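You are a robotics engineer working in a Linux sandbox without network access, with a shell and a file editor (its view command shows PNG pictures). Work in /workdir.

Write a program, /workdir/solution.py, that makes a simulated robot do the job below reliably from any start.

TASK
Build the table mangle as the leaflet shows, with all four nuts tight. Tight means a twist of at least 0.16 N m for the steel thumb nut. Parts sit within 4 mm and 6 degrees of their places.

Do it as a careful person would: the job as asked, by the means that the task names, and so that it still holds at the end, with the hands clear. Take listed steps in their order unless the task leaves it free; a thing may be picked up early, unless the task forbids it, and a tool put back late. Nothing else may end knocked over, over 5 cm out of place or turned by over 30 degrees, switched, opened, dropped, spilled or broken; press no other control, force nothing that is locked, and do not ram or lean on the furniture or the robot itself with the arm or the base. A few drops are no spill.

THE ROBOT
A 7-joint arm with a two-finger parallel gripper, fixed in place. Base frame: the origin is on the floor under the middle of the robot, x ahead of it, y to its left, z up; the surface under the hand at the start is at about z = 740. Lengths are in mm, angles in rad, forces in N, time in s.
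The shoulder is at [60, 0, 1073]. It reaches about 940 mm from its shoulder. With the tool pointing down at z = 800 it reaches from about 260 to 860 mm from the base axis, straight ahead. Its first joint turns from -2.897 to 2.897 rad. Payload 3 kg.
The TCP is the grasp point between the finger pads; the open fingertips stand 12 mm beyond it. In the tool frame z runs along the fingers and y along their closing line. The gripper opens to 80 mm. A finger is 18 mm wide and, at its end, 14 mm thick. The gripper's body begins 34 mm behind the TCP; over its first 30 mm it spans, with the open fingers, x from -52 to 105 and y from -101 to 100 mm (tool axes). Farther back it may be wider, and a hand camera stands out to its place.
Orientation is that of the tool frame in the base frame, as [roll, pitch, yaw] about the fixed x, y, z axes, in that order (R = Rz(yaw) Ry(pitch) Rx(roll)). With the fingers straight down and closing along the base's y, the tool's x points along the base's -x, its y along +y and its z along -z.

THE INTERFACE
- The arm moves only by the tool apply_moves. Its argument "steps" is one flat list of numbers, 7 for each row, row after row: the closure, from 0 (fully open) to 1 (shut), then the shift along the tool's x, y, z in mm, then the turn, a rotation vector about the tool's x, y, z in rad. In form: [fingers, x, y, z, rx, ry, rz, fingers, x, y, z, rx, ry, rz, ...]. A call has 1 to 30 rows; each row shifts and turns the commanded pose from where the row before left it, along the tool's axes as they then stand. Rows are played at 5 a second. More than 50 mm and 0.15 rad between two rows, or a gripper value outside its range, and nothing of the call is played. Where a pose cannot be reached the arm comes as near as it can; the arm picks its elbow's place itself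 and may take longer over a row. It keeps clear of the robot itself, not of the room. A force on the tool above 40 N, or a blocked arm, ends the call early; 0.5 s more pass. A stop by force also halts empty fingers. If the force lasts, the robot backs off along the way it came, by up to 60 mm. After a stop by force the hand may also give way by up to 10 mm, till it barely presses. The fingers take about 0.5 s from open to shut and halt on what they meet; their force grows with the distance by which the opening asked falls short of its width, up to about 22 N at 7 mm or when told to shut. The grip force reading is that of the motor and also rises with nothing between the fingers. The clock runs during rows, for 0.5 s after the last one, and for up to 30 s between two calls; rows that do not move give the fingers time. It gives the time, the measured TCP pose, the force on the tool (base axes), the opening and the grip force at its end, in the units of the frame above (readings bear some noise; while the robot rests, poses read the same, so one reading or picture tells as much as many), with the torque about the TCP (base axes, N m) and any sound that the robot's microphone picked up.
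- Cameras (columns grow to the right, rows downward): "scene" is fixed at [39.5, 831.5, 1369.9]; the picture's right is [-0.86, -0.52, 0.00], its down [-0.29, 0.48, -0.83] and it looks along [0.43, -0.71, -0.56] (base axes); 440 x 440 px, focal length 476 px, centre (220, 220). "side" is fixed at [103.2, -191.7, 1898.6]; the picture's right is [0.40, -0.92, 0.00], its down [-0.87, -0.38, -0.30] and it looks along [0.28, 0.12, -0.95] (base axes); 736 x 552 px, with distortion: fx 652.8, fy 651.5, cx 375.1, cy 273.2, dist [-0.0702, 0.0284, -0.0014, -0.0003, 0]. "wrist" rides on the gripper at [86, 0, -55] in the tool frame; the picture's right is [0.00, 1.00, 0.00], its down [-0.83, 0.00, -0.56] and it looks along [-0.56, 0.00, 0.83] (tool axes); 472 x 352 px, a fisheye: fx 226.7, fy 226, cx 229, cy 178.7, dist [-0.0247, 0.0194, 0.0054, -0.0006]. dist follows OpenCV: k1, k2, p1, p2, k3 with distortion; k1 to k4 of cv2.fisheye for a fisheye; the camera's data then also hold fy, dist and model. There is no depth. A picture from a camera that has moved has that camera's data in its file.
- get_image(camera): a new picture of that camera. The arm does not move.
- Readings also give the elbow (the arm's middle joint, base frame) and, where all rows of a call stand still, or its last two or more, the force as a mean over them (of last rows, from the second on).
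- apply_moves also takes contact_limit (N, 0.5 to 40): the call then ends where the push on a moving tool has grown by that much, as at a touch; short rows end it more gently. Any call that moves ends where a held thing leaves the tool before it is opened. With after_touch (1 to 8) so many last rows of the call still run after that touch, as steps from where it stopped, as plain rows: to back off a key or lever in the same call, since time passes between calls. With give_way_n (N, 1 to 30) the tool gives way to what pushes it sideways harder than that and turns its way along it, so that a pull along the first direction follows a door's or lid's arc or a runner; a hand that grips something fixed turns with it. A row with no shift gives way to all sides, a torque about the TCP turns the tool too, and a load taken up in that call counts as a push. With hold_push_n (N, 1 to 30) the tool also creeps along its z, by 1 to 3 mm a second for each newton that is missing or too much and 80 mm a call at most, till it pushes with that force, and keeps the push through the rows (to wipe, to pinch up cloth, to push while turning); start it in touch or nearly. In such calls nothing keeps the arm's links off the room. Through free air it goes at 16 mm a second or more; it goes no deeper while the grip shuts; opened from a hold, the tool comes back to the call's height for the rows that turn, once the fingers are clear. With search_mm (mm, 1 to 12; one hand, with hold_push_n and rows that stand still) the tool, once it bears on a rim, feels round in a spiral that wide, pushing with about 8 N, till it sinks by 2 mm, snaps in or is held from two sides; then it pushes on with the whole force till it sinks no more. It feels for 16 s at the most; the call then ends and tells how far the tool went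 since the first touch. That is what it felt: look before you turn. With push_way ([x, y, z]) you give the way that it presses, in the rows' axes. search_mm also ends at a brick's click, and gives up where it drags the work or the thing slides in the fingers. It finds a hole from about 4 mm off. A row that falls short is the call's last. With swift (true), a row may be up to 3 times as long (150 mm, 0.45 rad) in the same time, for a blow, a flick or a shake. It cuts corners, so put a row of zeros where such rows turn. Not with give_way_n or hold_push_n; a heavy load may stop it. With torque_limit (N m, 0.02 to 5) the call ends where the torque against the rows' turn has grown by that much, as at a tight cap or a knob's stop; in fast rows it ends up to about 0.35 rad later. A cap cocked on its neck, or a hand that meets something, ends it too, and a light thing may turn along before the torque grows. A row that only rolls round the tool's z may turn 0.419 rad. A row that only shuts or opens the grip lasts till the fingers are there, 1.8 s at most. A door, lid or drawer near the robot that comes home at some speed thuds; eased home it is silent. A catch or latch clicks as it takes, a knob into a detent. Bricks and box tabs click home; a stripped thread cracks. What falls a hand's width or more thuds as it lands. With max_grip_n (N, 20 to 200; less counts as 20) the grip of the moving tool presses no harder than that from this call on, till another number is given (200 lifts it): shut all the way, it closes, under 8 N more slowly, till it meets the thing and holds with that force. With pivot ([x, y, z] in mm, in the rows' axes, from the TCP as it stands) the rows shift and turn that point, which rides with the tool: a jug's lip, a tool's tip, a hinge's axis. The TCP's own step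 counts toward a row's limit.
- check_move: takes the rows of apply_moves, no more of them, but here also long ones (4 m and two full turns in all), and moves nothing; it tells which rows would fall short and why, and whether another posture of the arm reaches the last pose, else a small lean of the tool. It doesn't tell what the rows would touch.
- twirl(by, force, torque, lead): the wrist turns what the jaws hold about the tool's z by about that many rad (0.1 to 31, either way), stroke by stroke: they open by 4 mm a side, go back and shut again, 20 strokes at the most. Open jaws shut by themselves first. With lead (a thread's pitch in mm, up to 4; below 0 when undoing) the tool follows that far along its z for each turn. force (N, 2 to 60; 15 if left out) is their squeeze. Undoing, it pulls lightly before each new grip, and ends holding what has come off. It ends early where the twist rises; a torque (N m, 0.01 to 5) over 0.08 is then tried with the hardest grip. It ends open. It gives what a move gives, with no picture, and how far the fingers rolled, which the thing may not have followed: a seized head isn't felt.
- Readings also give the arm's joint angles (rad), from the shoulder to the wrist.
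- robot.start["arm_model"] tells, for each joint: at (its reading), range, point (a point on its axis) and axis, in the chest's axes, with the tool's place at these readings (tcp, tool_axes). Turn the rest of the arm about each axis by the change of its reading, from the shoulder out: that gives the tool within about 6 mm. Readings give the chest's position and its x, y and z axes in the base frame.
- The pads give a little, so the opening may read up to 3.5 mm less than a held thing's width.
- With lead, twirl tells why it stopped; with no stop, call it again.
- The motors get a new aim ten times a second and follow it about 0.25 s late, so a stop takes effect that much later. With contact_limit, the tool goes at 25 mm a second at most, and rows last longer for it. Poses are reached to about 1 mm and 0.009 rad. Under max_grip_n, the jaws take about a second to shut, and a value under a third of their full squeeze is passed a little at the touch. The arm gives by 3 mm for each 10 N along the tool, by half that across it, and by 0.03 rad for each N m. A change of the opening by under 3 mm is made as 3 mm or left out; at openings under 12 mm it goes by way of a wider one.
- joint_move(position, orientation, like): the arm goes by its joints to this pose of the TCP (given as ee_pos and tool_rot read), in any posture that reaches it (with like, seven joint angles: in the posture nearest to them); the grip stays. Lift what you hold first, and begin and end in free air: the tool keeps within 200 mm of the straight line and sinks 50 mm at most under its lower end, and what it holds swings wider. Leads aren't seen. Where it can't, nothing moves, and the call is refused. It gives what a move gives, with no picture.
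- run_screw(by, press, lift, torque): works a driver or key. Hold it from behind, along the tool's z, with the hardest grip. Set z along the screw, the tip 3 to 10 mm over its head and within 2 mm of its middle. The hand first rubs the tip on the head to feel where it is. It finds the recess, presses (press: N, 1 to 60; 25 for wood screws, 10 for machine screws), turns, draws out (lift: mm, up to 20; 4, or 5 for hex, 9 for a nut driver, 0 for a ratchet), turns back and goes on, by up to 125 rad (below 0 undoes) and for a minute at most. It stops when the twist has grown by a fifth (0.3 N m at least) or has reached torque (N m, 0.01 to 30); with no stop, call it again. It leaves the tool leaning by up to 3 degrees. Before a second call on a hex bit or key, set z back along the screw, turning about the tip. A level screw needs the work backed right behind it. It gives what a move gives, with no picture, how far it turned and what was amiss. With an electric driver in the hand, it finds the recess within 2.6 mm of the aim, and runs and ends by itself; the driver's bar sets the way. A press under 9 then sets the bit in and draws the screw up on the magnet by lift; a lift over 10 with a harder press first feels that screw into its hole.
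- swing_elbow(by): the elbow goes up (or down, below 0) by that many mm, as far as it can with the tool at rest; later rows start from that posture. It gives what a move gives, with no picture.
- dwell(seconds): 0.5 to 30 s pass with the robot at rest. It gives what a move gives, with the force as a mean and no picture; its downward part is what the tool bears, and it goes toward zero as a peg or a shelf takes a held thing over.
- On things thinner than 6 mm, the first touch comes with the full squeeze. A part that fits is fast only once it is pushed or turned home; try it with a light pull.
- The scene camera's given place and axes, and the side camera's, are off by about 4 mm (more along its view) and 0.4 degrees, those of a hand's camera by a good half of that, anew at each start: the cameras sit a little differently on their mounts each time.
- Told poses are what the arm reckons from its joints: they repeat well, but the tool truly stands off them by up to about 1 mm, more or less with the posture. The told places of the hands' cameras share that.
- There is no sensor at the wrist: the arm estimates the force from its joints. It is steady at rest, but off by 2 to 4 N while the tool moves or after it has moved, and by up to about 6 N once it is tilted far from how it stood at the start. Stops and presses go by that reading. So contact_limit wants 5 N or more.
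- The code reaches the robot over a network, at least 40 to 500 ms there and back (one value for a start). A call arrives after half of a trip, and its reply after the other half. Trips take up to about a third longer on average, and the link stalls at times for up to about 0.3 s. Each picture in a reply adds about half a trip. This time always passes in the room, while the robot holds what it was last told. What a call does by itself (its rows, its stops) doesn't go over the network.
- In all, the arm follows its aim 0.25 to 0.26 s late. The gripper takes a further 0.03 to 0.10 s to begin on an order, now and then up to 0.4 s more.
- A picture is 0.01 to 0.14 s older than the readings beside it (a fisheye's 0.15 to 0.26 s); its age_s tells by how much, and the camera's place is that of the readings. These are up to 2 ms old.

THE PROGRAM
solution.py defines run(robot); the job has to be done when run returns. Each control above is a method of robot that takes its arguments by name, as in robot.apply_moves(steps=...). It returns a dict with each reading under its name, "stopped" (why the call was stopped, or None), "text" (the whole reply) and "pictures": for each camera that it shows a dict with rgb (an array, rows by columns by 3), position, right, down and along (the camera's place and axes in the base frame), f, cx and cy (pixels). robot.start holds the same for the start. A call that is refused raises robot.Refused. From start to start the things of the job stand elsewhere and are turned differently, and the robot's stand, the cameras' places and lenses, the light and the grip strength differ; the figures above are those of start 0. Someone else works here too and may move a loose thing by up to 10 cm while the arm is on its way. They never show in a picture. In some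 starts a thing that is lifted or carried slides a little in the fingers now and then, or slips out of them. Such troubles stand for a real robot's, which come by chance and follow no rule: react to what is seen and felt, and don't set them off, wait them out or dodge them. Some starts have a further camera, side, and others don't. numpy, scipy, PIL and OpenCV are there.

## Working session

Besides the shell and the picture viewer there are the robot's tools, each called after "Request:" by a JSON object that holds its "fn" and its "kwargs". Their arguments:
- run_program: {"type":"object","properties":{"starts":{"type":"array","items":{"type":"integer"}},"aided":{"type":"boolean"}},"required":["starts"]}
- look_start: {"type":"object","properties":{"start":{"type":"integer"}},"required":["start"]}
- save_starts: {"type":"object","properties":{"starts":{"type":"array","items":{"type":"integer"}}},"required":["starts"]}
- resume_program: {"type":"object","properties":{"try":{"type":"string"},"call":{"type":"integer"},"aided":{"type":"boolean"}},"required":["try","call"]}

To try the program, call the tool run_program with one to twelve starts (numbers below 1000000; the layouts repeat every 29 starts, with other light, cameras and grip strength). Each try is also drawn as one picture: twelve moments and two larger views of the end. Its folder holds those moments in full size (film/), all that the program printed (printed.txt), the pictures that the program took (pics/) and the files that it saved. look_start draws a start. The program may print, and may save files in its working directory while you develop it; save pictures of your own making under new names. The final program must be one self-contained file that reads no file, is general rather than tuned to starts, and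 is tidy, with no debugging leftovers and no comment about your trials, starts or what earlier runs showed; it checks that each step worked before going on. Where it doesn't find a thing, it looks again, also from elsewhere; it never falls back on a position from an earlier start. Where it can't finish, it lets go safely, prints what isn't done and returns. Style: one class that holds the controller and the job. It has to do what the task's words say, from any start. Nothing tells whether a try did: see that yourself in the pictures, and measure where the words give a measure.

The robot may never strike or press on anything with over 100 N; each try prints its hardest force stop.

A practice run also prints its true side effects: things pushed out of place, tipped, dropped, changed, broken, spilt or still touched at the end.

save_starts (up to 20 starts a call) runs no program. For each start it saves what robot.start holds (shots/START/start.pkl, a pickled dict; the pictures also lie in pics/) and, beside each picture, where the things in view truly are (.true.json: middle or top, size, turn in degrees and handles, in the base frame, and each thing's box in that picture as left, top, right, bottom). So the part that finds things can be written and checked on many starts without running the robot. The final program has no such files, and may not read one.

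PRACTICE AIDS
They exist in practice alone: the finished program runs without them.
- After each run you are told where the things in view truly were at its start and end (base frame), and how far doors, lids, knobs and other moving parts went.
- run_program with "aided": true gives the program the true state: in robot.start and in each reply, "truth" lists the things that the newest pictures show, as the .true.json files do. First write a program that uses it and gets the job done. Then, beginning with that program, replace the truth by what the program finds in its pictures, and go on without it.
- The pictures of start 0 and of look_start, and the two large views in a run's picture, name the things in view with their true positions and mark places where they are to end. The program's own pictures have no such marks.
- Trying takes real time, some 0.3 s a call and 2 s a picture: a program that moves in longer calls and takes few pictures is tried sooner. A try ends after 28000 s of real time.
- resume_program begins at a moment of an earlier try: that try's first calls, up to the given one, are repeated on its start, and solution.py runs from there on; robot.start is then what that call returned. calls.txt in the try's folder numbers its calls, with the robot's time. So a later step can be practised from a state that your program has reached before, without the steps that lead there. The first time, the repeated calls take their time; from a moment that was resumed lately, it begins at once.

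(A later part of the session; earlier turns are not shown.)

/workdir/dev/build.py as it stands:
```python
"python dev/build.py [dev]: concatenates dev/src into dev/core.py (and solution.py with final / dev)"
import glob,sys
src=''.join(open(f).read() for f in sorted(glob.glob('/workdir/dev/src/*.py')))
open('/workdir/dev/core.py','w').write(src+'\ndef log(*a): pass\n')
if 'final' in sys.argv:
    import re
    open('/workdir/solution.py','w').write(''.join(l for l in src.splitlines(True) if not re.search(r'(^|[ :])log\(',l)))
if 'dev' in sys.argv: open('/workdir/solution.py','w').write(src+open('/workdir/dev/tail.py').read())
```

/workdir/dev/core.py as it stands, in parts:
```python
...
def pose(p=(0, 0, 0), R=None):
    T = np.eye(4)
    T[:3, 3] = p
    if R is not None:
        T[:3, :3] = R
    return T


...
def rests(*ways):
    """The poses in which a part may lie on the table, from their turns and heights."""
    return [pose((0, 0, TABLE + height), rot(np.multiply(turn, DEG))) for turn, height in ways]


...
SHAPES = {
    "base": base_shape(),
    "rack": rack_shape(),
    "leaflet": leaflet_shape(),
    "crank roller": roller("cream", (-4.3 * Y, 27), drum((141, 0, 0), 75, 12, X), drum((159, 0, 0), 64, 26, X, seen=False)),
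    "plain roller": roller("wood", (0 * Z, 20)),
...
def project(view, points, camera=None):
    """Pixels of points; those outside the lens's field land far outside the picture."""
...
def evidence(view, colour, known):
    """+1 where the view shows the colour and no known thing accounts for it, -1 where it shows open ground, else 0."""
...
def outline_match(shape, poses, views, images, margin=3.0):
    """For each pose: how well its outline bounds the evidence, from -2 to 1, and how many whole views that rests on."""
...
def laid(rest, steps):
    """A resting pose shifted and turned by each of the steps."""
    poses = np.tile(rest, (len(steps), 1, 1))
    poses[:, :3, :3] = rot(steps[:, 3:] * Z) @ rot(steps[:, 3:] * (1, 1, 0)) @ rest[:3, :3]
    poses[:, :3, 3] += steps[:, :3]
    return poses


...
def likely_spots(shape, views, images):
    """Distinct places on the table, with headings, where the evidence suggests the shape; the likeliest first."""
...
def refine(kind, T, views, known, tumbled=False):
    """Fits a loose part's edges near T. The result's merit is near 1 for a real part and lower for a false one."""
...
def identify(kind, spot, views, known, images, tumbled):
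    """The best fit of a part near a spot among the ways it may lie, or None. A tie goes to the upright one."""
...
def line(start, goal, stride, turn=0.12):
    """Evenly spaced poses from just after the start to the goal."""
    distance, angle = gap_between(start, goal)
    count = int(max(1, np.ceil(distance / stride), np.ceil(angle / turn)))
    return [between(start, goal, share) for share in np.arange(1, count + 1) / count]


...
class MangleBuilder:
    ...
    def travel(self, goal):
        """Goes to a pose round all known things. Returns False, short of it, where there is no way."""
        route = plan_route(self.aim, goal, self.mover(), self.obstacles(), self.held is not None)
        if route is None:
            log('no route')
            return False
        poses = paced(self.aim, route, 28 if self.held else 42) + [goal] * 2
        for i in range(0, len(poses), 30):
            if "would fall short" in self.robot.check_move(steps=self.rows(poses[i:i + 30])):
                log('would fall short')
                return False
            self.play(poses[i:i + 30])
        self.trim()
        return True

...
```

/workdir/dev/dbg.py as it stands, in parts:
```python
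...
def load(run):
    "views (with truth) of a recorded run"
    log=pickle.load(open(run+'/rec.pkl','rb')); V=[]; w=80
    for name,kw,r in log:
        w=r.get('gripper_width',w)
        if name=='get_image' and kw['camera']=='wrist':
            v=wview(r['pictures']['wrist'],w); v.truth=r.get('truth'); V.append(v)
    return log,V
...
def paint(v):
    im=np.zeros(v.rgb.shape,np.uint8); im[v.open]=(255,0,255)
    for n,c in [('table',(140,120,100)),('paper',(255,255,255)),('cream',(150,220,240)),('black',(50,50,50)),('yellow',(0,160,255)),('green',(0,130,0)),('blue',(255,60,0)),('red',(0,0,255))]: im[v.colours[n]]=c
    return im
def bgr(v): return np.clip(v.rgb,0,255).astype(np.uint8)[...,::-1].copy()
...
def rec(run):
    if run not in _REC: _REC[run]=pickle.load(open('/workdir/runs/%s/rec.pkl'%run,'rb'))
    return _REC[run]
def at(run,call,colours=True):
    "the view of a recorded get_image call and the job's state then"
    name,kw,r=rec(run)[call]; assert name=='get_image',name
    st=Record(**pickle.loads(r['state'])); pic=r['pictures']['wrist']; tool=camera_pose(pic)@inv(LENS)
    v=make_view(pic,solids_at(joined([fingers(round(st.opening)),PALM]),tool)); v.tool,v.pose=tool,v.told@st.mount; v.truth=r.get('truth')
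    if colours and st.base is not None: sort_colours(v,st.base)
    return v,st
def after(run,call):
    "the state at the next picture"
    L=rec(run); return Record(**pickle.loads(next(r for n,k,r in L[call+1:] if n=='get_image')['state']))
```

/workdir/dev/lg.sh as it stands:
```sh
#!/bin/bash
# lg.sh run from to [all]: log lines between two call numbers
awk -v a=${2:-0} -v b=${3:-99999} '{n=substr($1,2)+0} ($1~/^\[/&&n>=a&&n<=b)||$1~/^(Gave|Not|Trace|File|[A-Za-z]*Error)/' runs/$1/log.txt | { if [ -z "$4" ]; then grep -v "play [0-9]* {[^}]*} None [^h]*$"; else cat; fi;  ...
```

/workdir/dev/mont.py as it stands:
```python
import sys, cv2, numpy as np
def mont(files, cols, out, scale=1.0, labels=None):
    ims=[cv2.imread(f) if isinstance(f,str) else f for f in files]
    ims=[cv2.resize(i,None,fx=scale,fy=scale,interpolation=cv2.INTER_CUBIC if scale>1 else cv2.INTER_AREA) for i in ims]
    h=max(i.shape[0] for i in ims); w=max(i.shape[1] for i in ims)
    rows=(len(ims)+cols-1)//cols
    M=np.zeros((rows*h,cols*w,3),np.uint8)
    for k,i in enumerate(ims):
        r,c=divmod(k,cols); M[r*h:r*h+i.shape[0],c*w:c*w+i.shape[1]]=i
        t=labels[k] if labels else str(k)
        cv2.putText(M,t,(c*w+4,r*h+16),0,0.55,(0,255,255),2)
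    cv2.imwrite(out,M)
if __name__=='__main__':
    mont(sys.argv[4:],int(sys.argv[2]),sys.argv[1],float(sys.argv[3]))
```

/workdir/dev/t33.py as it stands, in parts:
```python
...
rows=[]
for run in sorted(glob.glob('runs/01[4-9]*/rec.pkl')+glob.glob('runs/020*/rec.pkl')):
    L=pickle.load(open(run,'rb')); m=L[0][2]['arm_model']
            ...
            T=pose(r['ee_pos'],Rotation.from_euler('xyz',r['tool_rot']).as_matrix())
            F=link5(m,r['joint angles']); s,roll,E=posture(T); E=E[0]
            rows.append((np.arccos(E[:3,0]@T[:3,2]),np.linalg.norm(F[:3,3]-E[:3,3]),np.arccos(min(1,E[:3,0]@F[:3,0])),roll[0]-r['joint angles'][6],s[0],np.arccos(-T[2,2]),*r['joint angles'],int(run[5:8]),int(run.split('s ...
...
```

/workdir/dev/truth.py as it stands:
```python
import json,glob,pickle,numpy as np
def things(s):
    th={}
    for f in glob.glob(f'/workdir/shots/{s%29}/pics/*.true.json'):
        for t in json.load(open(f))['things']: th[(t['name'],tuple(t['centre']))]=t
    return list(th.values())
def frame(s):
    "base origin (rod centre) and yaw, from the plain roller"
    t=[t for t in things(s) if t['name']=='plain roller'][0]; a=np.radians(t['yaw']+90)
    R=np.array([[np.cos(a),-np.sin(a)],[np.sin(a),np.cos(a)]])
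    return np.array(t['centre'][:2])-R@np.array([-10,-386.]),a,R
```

View /workdir/dev/o.png

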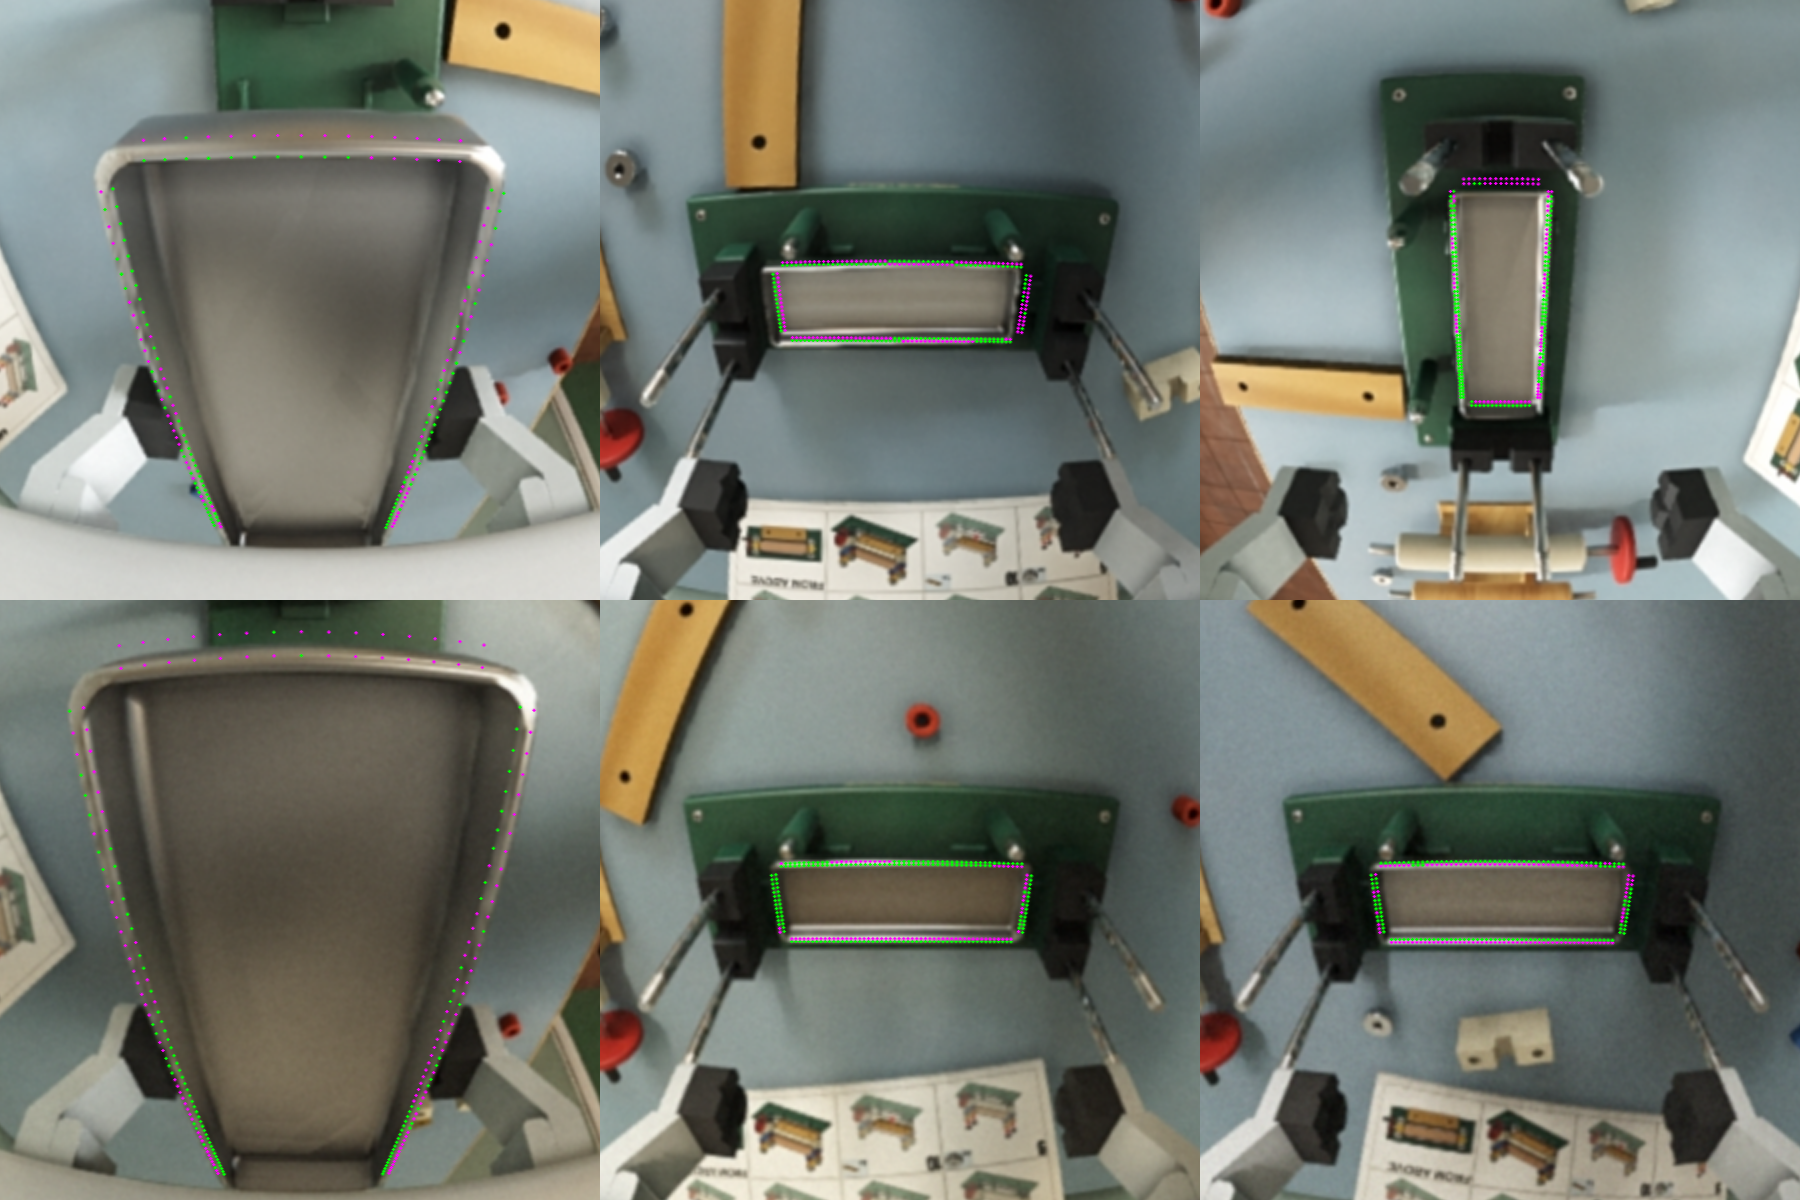

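```bash
cd /workdir; for s in 0 27 15 3 6; do echo == $s; grep -E "found thumb|gone thumb|CLEAR thumb|STEP 1[6-9]|would fall|no route" runs/020_start$s/log.txt | cut -c1-150; done
```

```text
== 0
[54] found thumb nut 1.13 False [ 446.4 -515.5  747.7] [0. 0. 1.]
[54] found thumb nut 1.17 False [ 329.9 -509.9  747.8] [0. 0. 1.]
[54] found thumb nut 1.06 False [260.3 -69.4 747.8] [0. 0. 1.]
[54] found thumb nut 1.00 False [ 257.  -441.5  748.1] [0. 0. 1.]
[58] gone thumb nut [-0.7] [1.]
[458] found thumb nut 0.87 True [518.7 150.4 755.1] [ 0.1  1.  -0.2]
[460] would fall short
[461] CLEAR thumb nut
[462] would fall short
[463] CLEAR thumb nut
[489] STEP 16 thumb nut clock 1114.2
[489] CLEAR thumb nut
[517] STEP 17 thumb nut clock 1307.9
[517] CLEAR thumb nut
[541] STEP 18 thumb nut clock 1498.2
[541] CLEAR thumb nut
[562] found thumb nut 0.81 False [528.6 148.  752.9] [0. 1. 0.]
[585] found thumb nut 1.18 False [259.7 -69.9 748. ] [0. 0. 1.]
[622] STEP 19 feed board clock 1891.7
== 27
[54] found thumb nut 1.20 False [ 441.  -197.3  747.9] [0. 0. 1.]
[54] found thumb nut 1.18 False [ 556.4 -469.3  748. ] [0. 0. 1.]
[54] found thumb nut 1.07 False [ 388.3 -404.8  748.1] [0. 0. 1.]
[500] found thumb nut 0.81 True [526.4 -87.9 767.3] [-0.  -0.4  0.9]
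[525] STEP 16 thumb nut clock 1132.1
[525] CLEAR thumb nut
[548] STEP 17 thumb nut clock 1321.1
[548] CLEAR thumb nut
[574] STEP 18 thumb nut clock 1516.2
[574] CLEAR thumb nut
[581] found thumb nut 1.05 False [ 332.7 -209.7  747.9] [0. 0. 1.]
[607] STEP 19 feed board clock 1721.0
== 15
[54] found thumb nut 1.16 False [582.1 168.9 748.1] [0. 0. 1.]
[54] found thumb nut 1.18 False [643.9 332.6 748.1] [0. 0. 1.]
[54] found thumb nut 1.18 False [598.4 -79.3 748.1] [0. 0. 1.]
[54] found thumb nut 1.13 False [421.8 213.1 747.9] [0. 0. 1.]
[54] CLEAR thumb nut
[54] CLEAR thumb nut
[95] CLEAR thumb nut
[118] CLEAR thumb nut
[144] CLEAR thumb nut
[171] CLEAR thumb nut
[489] STEP 16 thumb nut clock 1083.1
[512] STEP 17 thumb nut clock 1280.3
[535] STEP 18 thumb nut clock 1472.4
[572] STEP 19 feed board clock 1686.7
== 3
[54] found thumb nut 1.14 False [ 465.6 -498.2  747.8] [0. 0. 1.]
[54] found thumb nut 1.13 False [ 719.6 -156.7  747.9] [0. 0. 1.]
[54] found thumb nut 1.07 False [ 423.3 -291.5  747.8] [0. 0. 1.]
[54] found thumb nut 1.04 False [ 397.7 -514.8  748. ] [0. 0. 1.]
[475] found thumb nut 1.05 False [490.2 -12.6 748.1] [0. 0. 1.]
[502] STEP 16 thumb nut clock 1015.5
[529] STEP 17 thumb nut clock 1218.9
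[552] STEP 18 thumb nut clock 1403.2
[590] STEP 19 feed board clock 1610.2
== 6
[54] found thumb nut 1.17 False [500.7 389.1 747.5] [0. 0. 1.]
[54] found thumb nut 1.07 False [579.5 -14.3 747.8] [0. 0. 1.]
[54] found thumb nut 1.09 False [482.   14.9 747.8] [0. 0. 1.]
[54] found thumb nut 1.09 False [388.4 237.9 747.6] [0. 0. 1.]
[89] CLEAR thumb nut
[545] STEP 16 thumb nut clock 1089.4
[572] STEP 17 thumb nut clock 1282.3
[595] STEP 18 thumb nut clock 1466.9
[620] STEP 19 feed board clock 1652.6
```

```bash
cd /workdir; dev/lg.sh 020_start0 54 60;dev/lg.sh 020_start0 450 466; cat > dev/t36.py <<'E'
from dbg import *
ims=[]
def view(run,c):
    L=rec(run)
    while L[c][0]!='get_image': c-=1
    return at(run,c)
for run,c,p in (('020_start0',58,(260.3,-69.4,747.8)),('020_start0',458,(518.7,150.4,755.1)),('020_start0',455,(518.7,150.4,755.1)),('020_start27',500,(526.4,-87.9,767.3)),('020_start27',54,(332.7,-209.7,747.9)),('020_start27',51,(332.7,-209.7,747.9))):
    v,st=view(run,c); im=bgr(v); q=project(v,np.array(p)); cv2.circle(im,tuple(q.astype(int)),18,(0,0,255),1); ims.append(im)
    im=paint(v); cv2.circle(im,tuple(q.astype(int)),18,(0,0,255),1); ims.append(im)
mont(ims,4,'dev/o.png')
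E
python dev/t36.py
```

```text
[54] found crank roller 1.16 False [484.5 -275.2 784.3] [-0. 0. 1.]
[54] found plain roller 1.12 False [485. -385. 784.2] [0. 0. 1.]
[54] found feed board 1.16 False [364.9 -121.4 746.8] [0. 0. 1.]
[54] found drip pan 0.95 False [298.8 116.8 749. ] [0. 0. 1.]
[54] found pressure pad 1.35 False [578.9 406.5 747.2] [0. 0. 1.]
[54] found pressure pad 1.35 False [493.7 508.2 747.1] [0. 0. 1.]
[54] found brass bridge 1.37 False [370.3 447.3 745.2] [0. 0. 1.]
[54] found brass bridge 1.33 False [360. 263.8 744.9] [0. 0. 1.]
[54] found red buffer 1.20 False [420.4 210.2 748.8] [0. 0. 1.]
[54] found red buffer 1.17 False [376. 13.1 748.9] [0. 0. 1.]
[54] found red buffer 1.19 False [422.2 265.9 748.8] [0. 0. 1.]
[54] found red buffer 1.13 False [296.5 240.7 748.7] [0. 0. 1.]
[54] found cream bearing 1.17 False [395.8 352.6 760.3] [0. 0. 1.]
[54] found cream bearing 1.06 False [289.7 345.1 760.3] [0. 0. 1.]
[54] found black bearing 1.19 False [589.2 193.7 752.4] [0. 0. 1.]
[54] found black bearing 1.20 False [491.9 328. 752.3] [0. 0. 1.]
[54] found thumb nut 1.13 False [446.4 -515.5 747.7] [0. 0. 1.]
[54] found thumb nut 1.17 False [329.9 -509.9 747.8] [0. 0. 1.]
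[54] found thumb nut 1.06 False [260.3 -69.4 747.8] [0. 0. 1.]
[54] found thumb nut 1.00 False [257. -441.5 748.1] [0. 0. 1.]
[54] STEP 0 black bearing clock 75.8
[54] CLEAR feed board
[54] TAKE feed board [-129.6 -122. 7.1] w 48.0 62 lean 0 cost 5.5
[58] gone thumb nut [-0.7] [1.]
[58] hover 1.23 0.88 [-0.2 -0.1 0.1]
[452] seat 0.82 first 0.82 rest 0.49 n72 [0.3 -0.1 -0.4] 0.3 deg match 0.7
[452] STEP 15 thumb nut clock 894.5
[458] found thumb nut 0.87 True [518.7 150.4 755.1] [0.1 1. -0.2]
[458] TAKE thumb nut [-166. -510.4 8.1] w 25.7 40 lean 0 cost 0.0
[460] would fall short
[460] SETBACK no way to the thumb nut
[461] CLEAR thumb nut
[461] TAKE thumb nut [-49.5 -516.4 8.1] w 25.7 40 lean 0 cost 0.0
[462] would fall short
[462] SETBACK no way to the thumb nut
[463] CLEAR thumb nut
[463] TAKE thumb nut [-238.6 -441.7 8.4] w 25.7 40 lean 0 cost 0.0
```

View /workdir/dev/o.png

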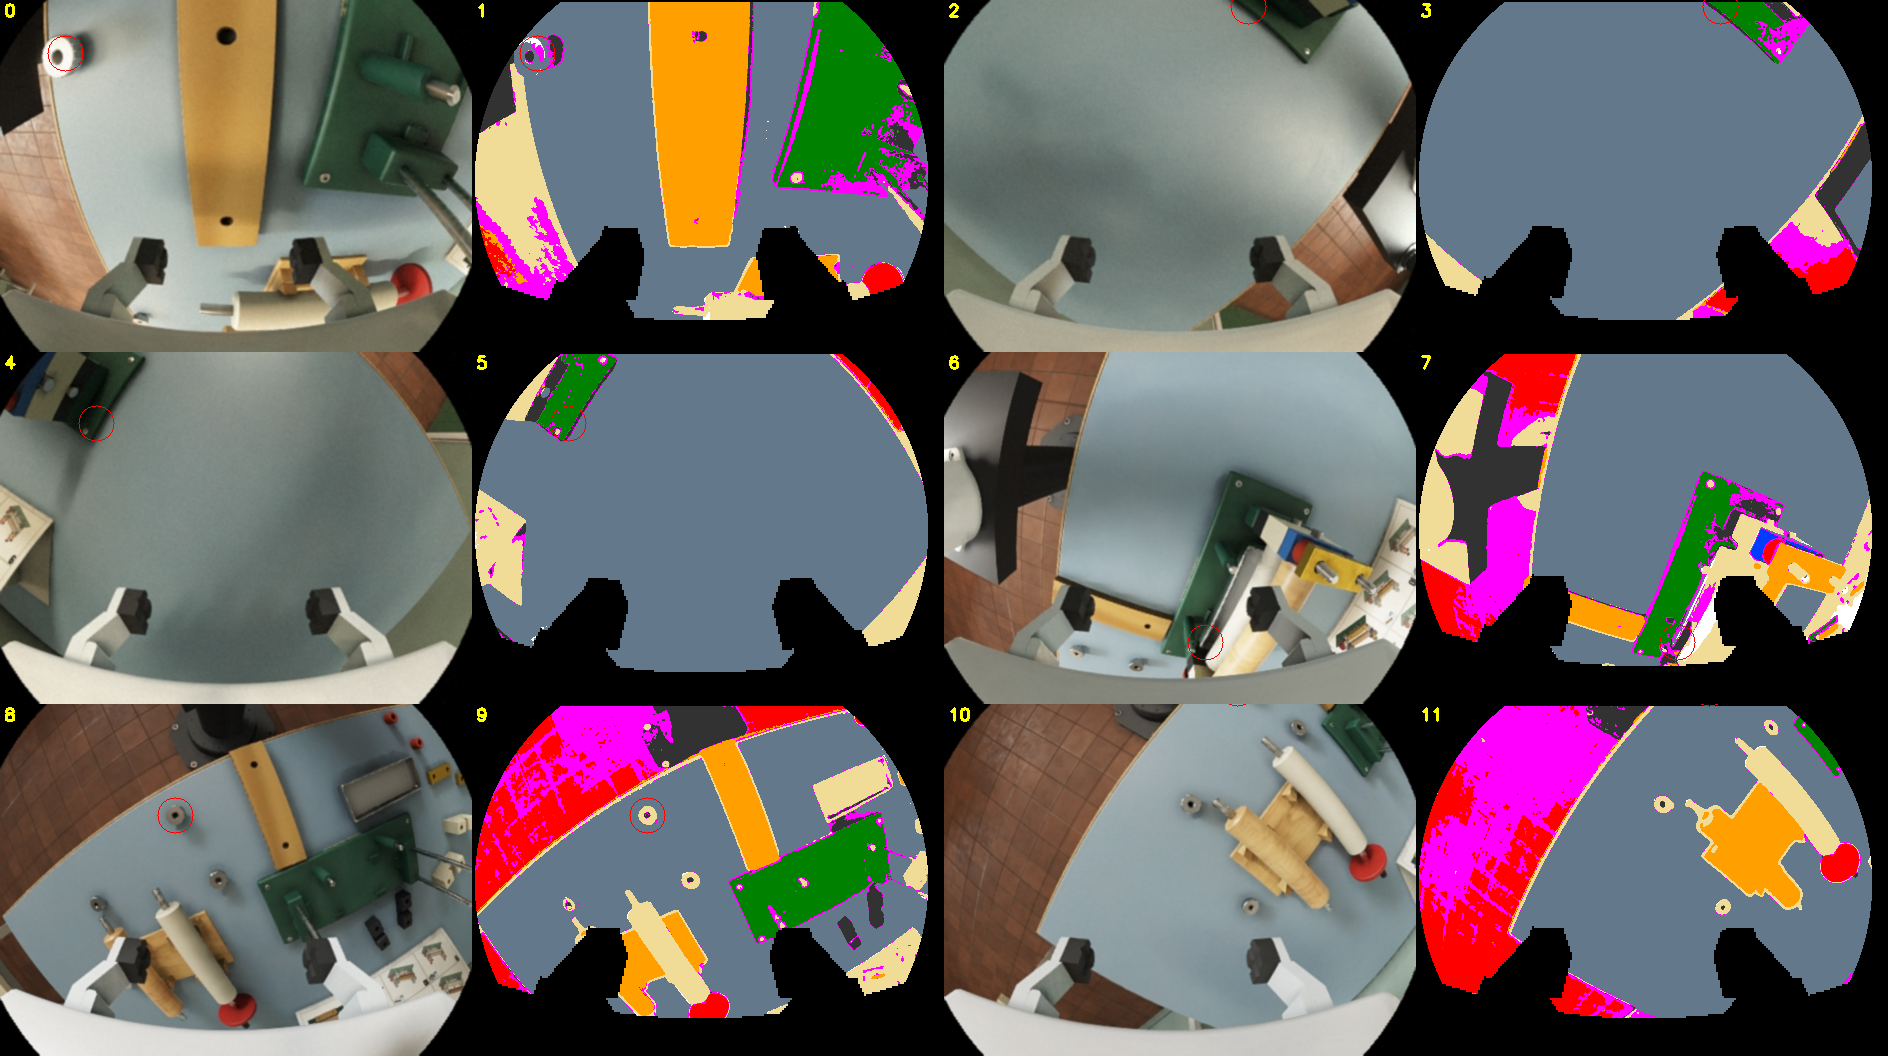

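```bash
cd /workdir; dev/lg.sh 020_start27 54 110 | grep -E "found|STEP|gone" | cut -c1-100 | tail -12; cat > dev/t37.py <<'E'
from dbg import *
for run in sorted(glob.glob('runs/01[6-9]*/rec.pkl')+glob.glob('runs/020*/rec.pkl')):
    L=pickle.load(open(run,'rb')); last=None
    for i,(n,k,r) in enumerate(L):
        if 'joint angles' in r and n!='check_move': last=r
        if n=='check_move' and 'would fall short' in r:
            print(run,i,len(k['steps'])//7,last['ee_pos'],last['joint angles'],last['elbow']); print('   ',r['text'].replace('\n',' | ')[:420])
E
python dev/t37.py | tail -40
```

```text
[54] found red buffer 1.21 False [359.9 331.1 748.9] [0. 0. 1.]
[54] found red buffer 1.20 False [515.2 422.4 748.8] [0. 0. 1.]
[54] found red buffer 1.11 False [362.6 223. 748.8] [0. 0. 1.]
[54] found red buffer 1.09 False [308.3 181.1 748.9] [0. 0. 1.]
[54] found cream bearing 1.21 False [620.4 235.8 760.8] [0. 0. 1.]
[54] found cream bearing 1.21 False [538.4 293.5 761. ] [0. 0. 1.]
[54] found black bearing 1.18 False [669.7 27.8 753.1] [0. 0. 1.]
[54] found black bearing 1.19 False [649.9 98.1 752.9] [0. 0. 1.]
[54] found thumb nut 1.20 False [441. -197.3 747.9] [0. 0. 1.]
[54] found thumb nut 1.18 False [556.4 -469.3 748. ] [0. 0. 1.]
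[54] found thumb nut 1.07 False [388.3 -404.8 748.1] [0. 0. 1.]
[102] STEP 0 black bearing clock 158.5
runs/018_start3/rec.pkl 290 2 [446.6, 69.0, 780.6] [2.838, -0.307, -2.786, 2.695, -0.482, 0.178, 2.072] [229.9, -23.2, 1351.2]
    would fall short: row 1 (row 1: joint 1, 7 at its end (1 is at the shoulder); short by 3.0 mm and 0.017 rad; another posture of the arm reaches the last pose)
runs/019_start15/rec.pkl 316 15 [447.6, 244.4, 975.8] [2.47, 0.374, -1.909, 2.468, 0.468, 0.86, -0.562] [38.1, 116.9, 1377.0]
    would fall short: row 6, 7, 8, 9, 10, 11, 12, 13 (row 6: the arm would meet the robot's body; short by 35.0 mm and 0.07 rad; another posture of the arm reaches the last pose)
runs/020_start0/rec.pkl 460 30 [472.0, 354.3, 922.4] [-1.203, -0.559, 1.946, 2.201, 0.363, 0.794, -1.698] [61.9, 208.0, 1324.8]
    would fall short: row 28, 29, 30 (row 28: joint 1, 2 at its end (1 is at the shoulder); short by 22.0 mm and 0.052 rad; another posture of the arm reaches the last pose)
runs/020_start0/rec.pkl 462 28 [470.5, 355.7, 932.6] [-1.176, -0.545, 1.918, 2.197, 0.346, 0.813, -1.688] [59.9, 202.9, 1328.9]
    would fall short: row 25, 26 (row 25: joint 1, 2 at its end (1 is at the shoulder); short by 40.0 mm and 0.105 rad; another posture of the arm reaches the last pose)
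```

```bash
cd /workdir; cat > dev/t38.py <<'E'
from dbg import *
ims=[]
for run in sys.argv[1:]:
    L=rec(run); im=np.full((220,1500,3),255,np.uint8)
    for y in (-2,-1,0,1,2): cv2.line(im,(0,110-35*y),(1500,110-35*y),(220,220,220))
    for i,(n,k,r) in enumerate(L):
        if n in('apply_moves','twirl','joint_move'):
            q=r['joint angles']; p=r['ee_pos']; b=np.arctan2(p[1],p[0]-60)
            for v,c in ((q[2],(0,0,255)),(q[1],(0,160,0)),(b,(255,0,0)),(q[4],(0,0,0))): cv2.circle(im,(2*i,int(110-35*v)),1,c,-1)
    ims.append(im)
mont(ims,1,'dev/o.png',labels=sys.argv[1:])
E
python dev/t38.py 020_start0 020_start3 020_start6 020_start15 020_start27
```

```text
(no output)
```

View /workdir/dev/o.png

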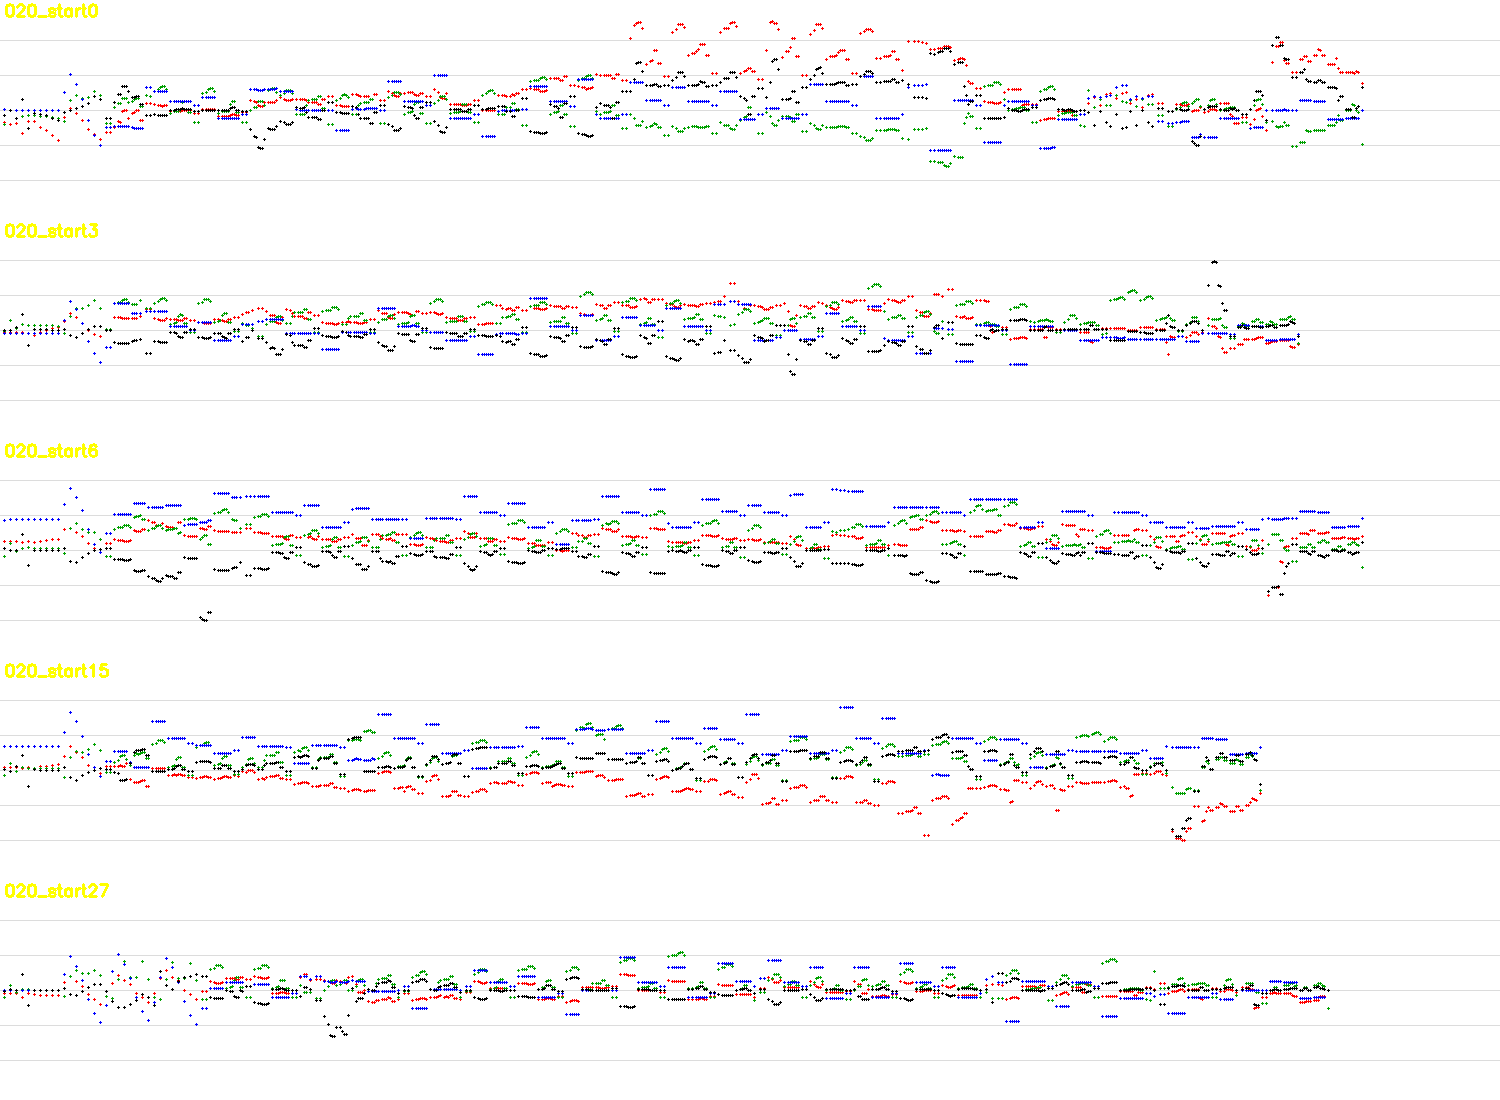

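```bash
cd /workdir; cat > dev/t39.py <<'E'
from dbg import *
run='020_start27'; L=rec(run)
V=[at(run,c)[0] for c in range(31,55) if L[c][0]=='get_image']; st=after(run,54); known=st.fixed+st.loose
sh=SHAPES['thumb nut']; ims=[evidence(v,'steel',known) for v in V]
for spot in itertools.islice(likely_spots(sh,V,ims),14):
    m=outline_match(sh,laid(sh.rests[0],spot[None]),V,ims)
    r=identify('thumb nut',spot,V,known,ims,False)
    print(spot[:2],m,r and (r.merit,r.score,r.count,r.pose[:3,3]))
T=pose((332.7,-209.7,747.9))
for v,im in zip(V,ims): print(outline_match(sh,T[None],[v],[im]),project(v,T[:3,3]))
r=refine('thumb nut',T,V,known); print(r.merit,r.score,r.count)
mont([((im+1)*127).astype(np.uint8)[...,None].repeat(3,2) for im in ims],4,'dev/o.png',0.8)
E
python dev/t39.py
```

```text
[ 584.33 -138.02] (array([0.67]), array([1.21])) (np.float64(0.5038759255709838), np.float64(0.41644094911247276), np.float64(110.79200624424072), array([ 591.65, -134.62,  752.83]))
[481.91 138.5 ] (array([0.55]), array([1.31])) (np.float64(0.6819332314314127), np.float64(0.45446610453237335), np.float64(132.41009190196206), array([475.72, 134.01, 752.69]))
[837.43 236.43] (array([0.4]), array([1.12])) (np.float64(0.5642470517851162), np.float64(0.26219450189044535), np.float64(84.76042011521804), array([847.27, 225.74, 752.84]))
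[597.9  93.4] (array([0.13]), array([1.75])) (np.float64(0.43290615088830986), np.float64(0.2432470367640545), np.float64(116.51102778657054), array([583.87,  84.91, 752.9 ]))
[587.15 137.86] (array([0.14]), array([2.28])) (np.float64(0.45562912065288647), np.float64(0.37318208098033445), np.float64(67.14805455044348), array([577.16, 129.04, 752.79]))
[ 656.5  -276.88] (array([0.35]), array([0.88])) (np.float64(0.3256304762309296), np.float64(0.24052893971332712), np.float64(98.02991549684967), array([ 651.59, -281.35,  747.97]))
[467.48 -48.96] (array([-0.24]), array([1.33])) (np.float64(0.5513161173418912), np.float64(0.4151918816650181), np.float64(125.85313058544772), array([477.82, -46.07, 752.92]))
[ 336.72 -203.64] (array([0.16]), array([0.91])) (np.float64(1.0500631731269117), np.float64(0.8545792310855352), np.float64(47.93321439110513), array([ 331.84, -209.26,  748.03]))
[503.16 -55.2 ] (array([0.47]), array([0.56])) (np.float64(0.5971172012396704), np.float64(0.3454557723882642), np.float64(84.94797902224703), array([499.6 , -57.6 , 752.73]))
[ 563.78 -101.18] (array([0.39]), array([0.6])) (np.float64(0.3046198087231507), np.float64(0.28138350587645183), np.float64(70.32413374220434), array([557.2 , -91.46, 752.81]))
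[550.36 -73.89] (array([0.62]), array([0.54])) (np.float64(0.2498883160561436), np.float64(0.15255934440796545), np.float64(133.37095600155604), array([549.58, -68.28, 752.94]))
[ 855.08 -182.77] (array([0.45]), array([0.71])) (np.float64(0.46008456903898776), np.float64(0.20475575128490608), np.float64(57.48781396248777), array([ 863.79, -179.41,  748.02]))
[522.69 -39.82] (array([0.26]), array([0.24])) (np.float64(0.22830666585476192), np.float64(0.27627611426957077), np.float64(126.4183295475417), array([519.9 , -39.21, 752.86]))
[ 596.04 -375.77] (array([-0.24]), array([0.41])) (np.float64(-0.5784811185585306), np.float64(0.28848912608542593), np.float64(35.545078530953916), array([ 587.4 , -369.37,  747.97]))
(array([0.]), array([0.])) [50.06 26.41]
(array([0.]), array([0.])) [  67.3  -105.29]
(array([0.]), array([0.])) [  42.31 -160.6 ]
(array([0.]), array([0.])) [ 75.59 -61.9 ]
(array([0.]), array([0.])) [142.86 -32.73]
(array([0.]), array([0.])) [ 233.07 -134.58]
(array([0.]), array([0.])) [293.37 -16.69]
(array([0.8]), array([1.])) [175.99 111.51]
1.0551806325787036 0.8485341281474257 47.93559939327215
```

```bash
cd /workdir; cat > dev/t40.py <<'E'
from dbg import *
for run in sorted(glob.glob('runs/01[4-9]*/rec.pkl')+glob.glob('runs/020*/rec.pkl')):
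    L=pickle.load(open(run,'rb'))
    g=[r['grasp_force'] for n,k,r in L if n=='apply_moves' and r['grasp_force']>15]
    if g: print(run,np.median(g),len(g), list(L[0][2]['pictures']))
E
python dev/t40.py
```

```text
runs/017_start27/rec.pkl 36.0 278 ['scene', 'wrist', 'side']
runs/018_start0/rec.pkl 22.0 165 ['scene', 'wrist', 'side']
runs/018_start15/rec.pkl 31.0 211 ['scene', 'wrist', 'side']
runs/018_start27/rec.pkl 36.0 49 ['scene', 'wrist', 'side']
runs/018_start3/rec.pkl 32.0 119 ['scene', 'wrist', 'side']
runs/019_start0/rec.pkl 22.0 119 ['scene', 'wrist', 'side']
runs/019_start13/rec.pkl 38.0 114 ['scene', 'wrist', 'side']
runs/019_start15/rec.pkl 17.1 293 ['scene', 'wrist', 'side']
runs/019_start27/rec.pkl 19.55 276 ['scene', 'wrist', 'side']
runs/019_start3/rec.pkl 31.9 81 ['scene', 'wrist', 'side']
runs/019_start6/rec.pkl 38.0 134 ['scene', 'wrist', 'side']
runs/020_start0/rec.pkl 22.0 177 ['scene', 'wrist', 'side']
runs/020_start13/rec.pkl 38.3 5 ['scene', 'wrist', 'side']
runs/020_start15/rec.pkl 30.9 180 ['scene', 'wrist', 'side']
runs/020_start27/rec.pkl 35.9 157 ['scene', 'wrist', 'side']
runs/020_start3/rec.pkl 31.9 164 ['scene', 'wrist', 'side']
runs/020_start6/rec.pkl 37.9 188 ['scene', 'wrist', 'side']
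```

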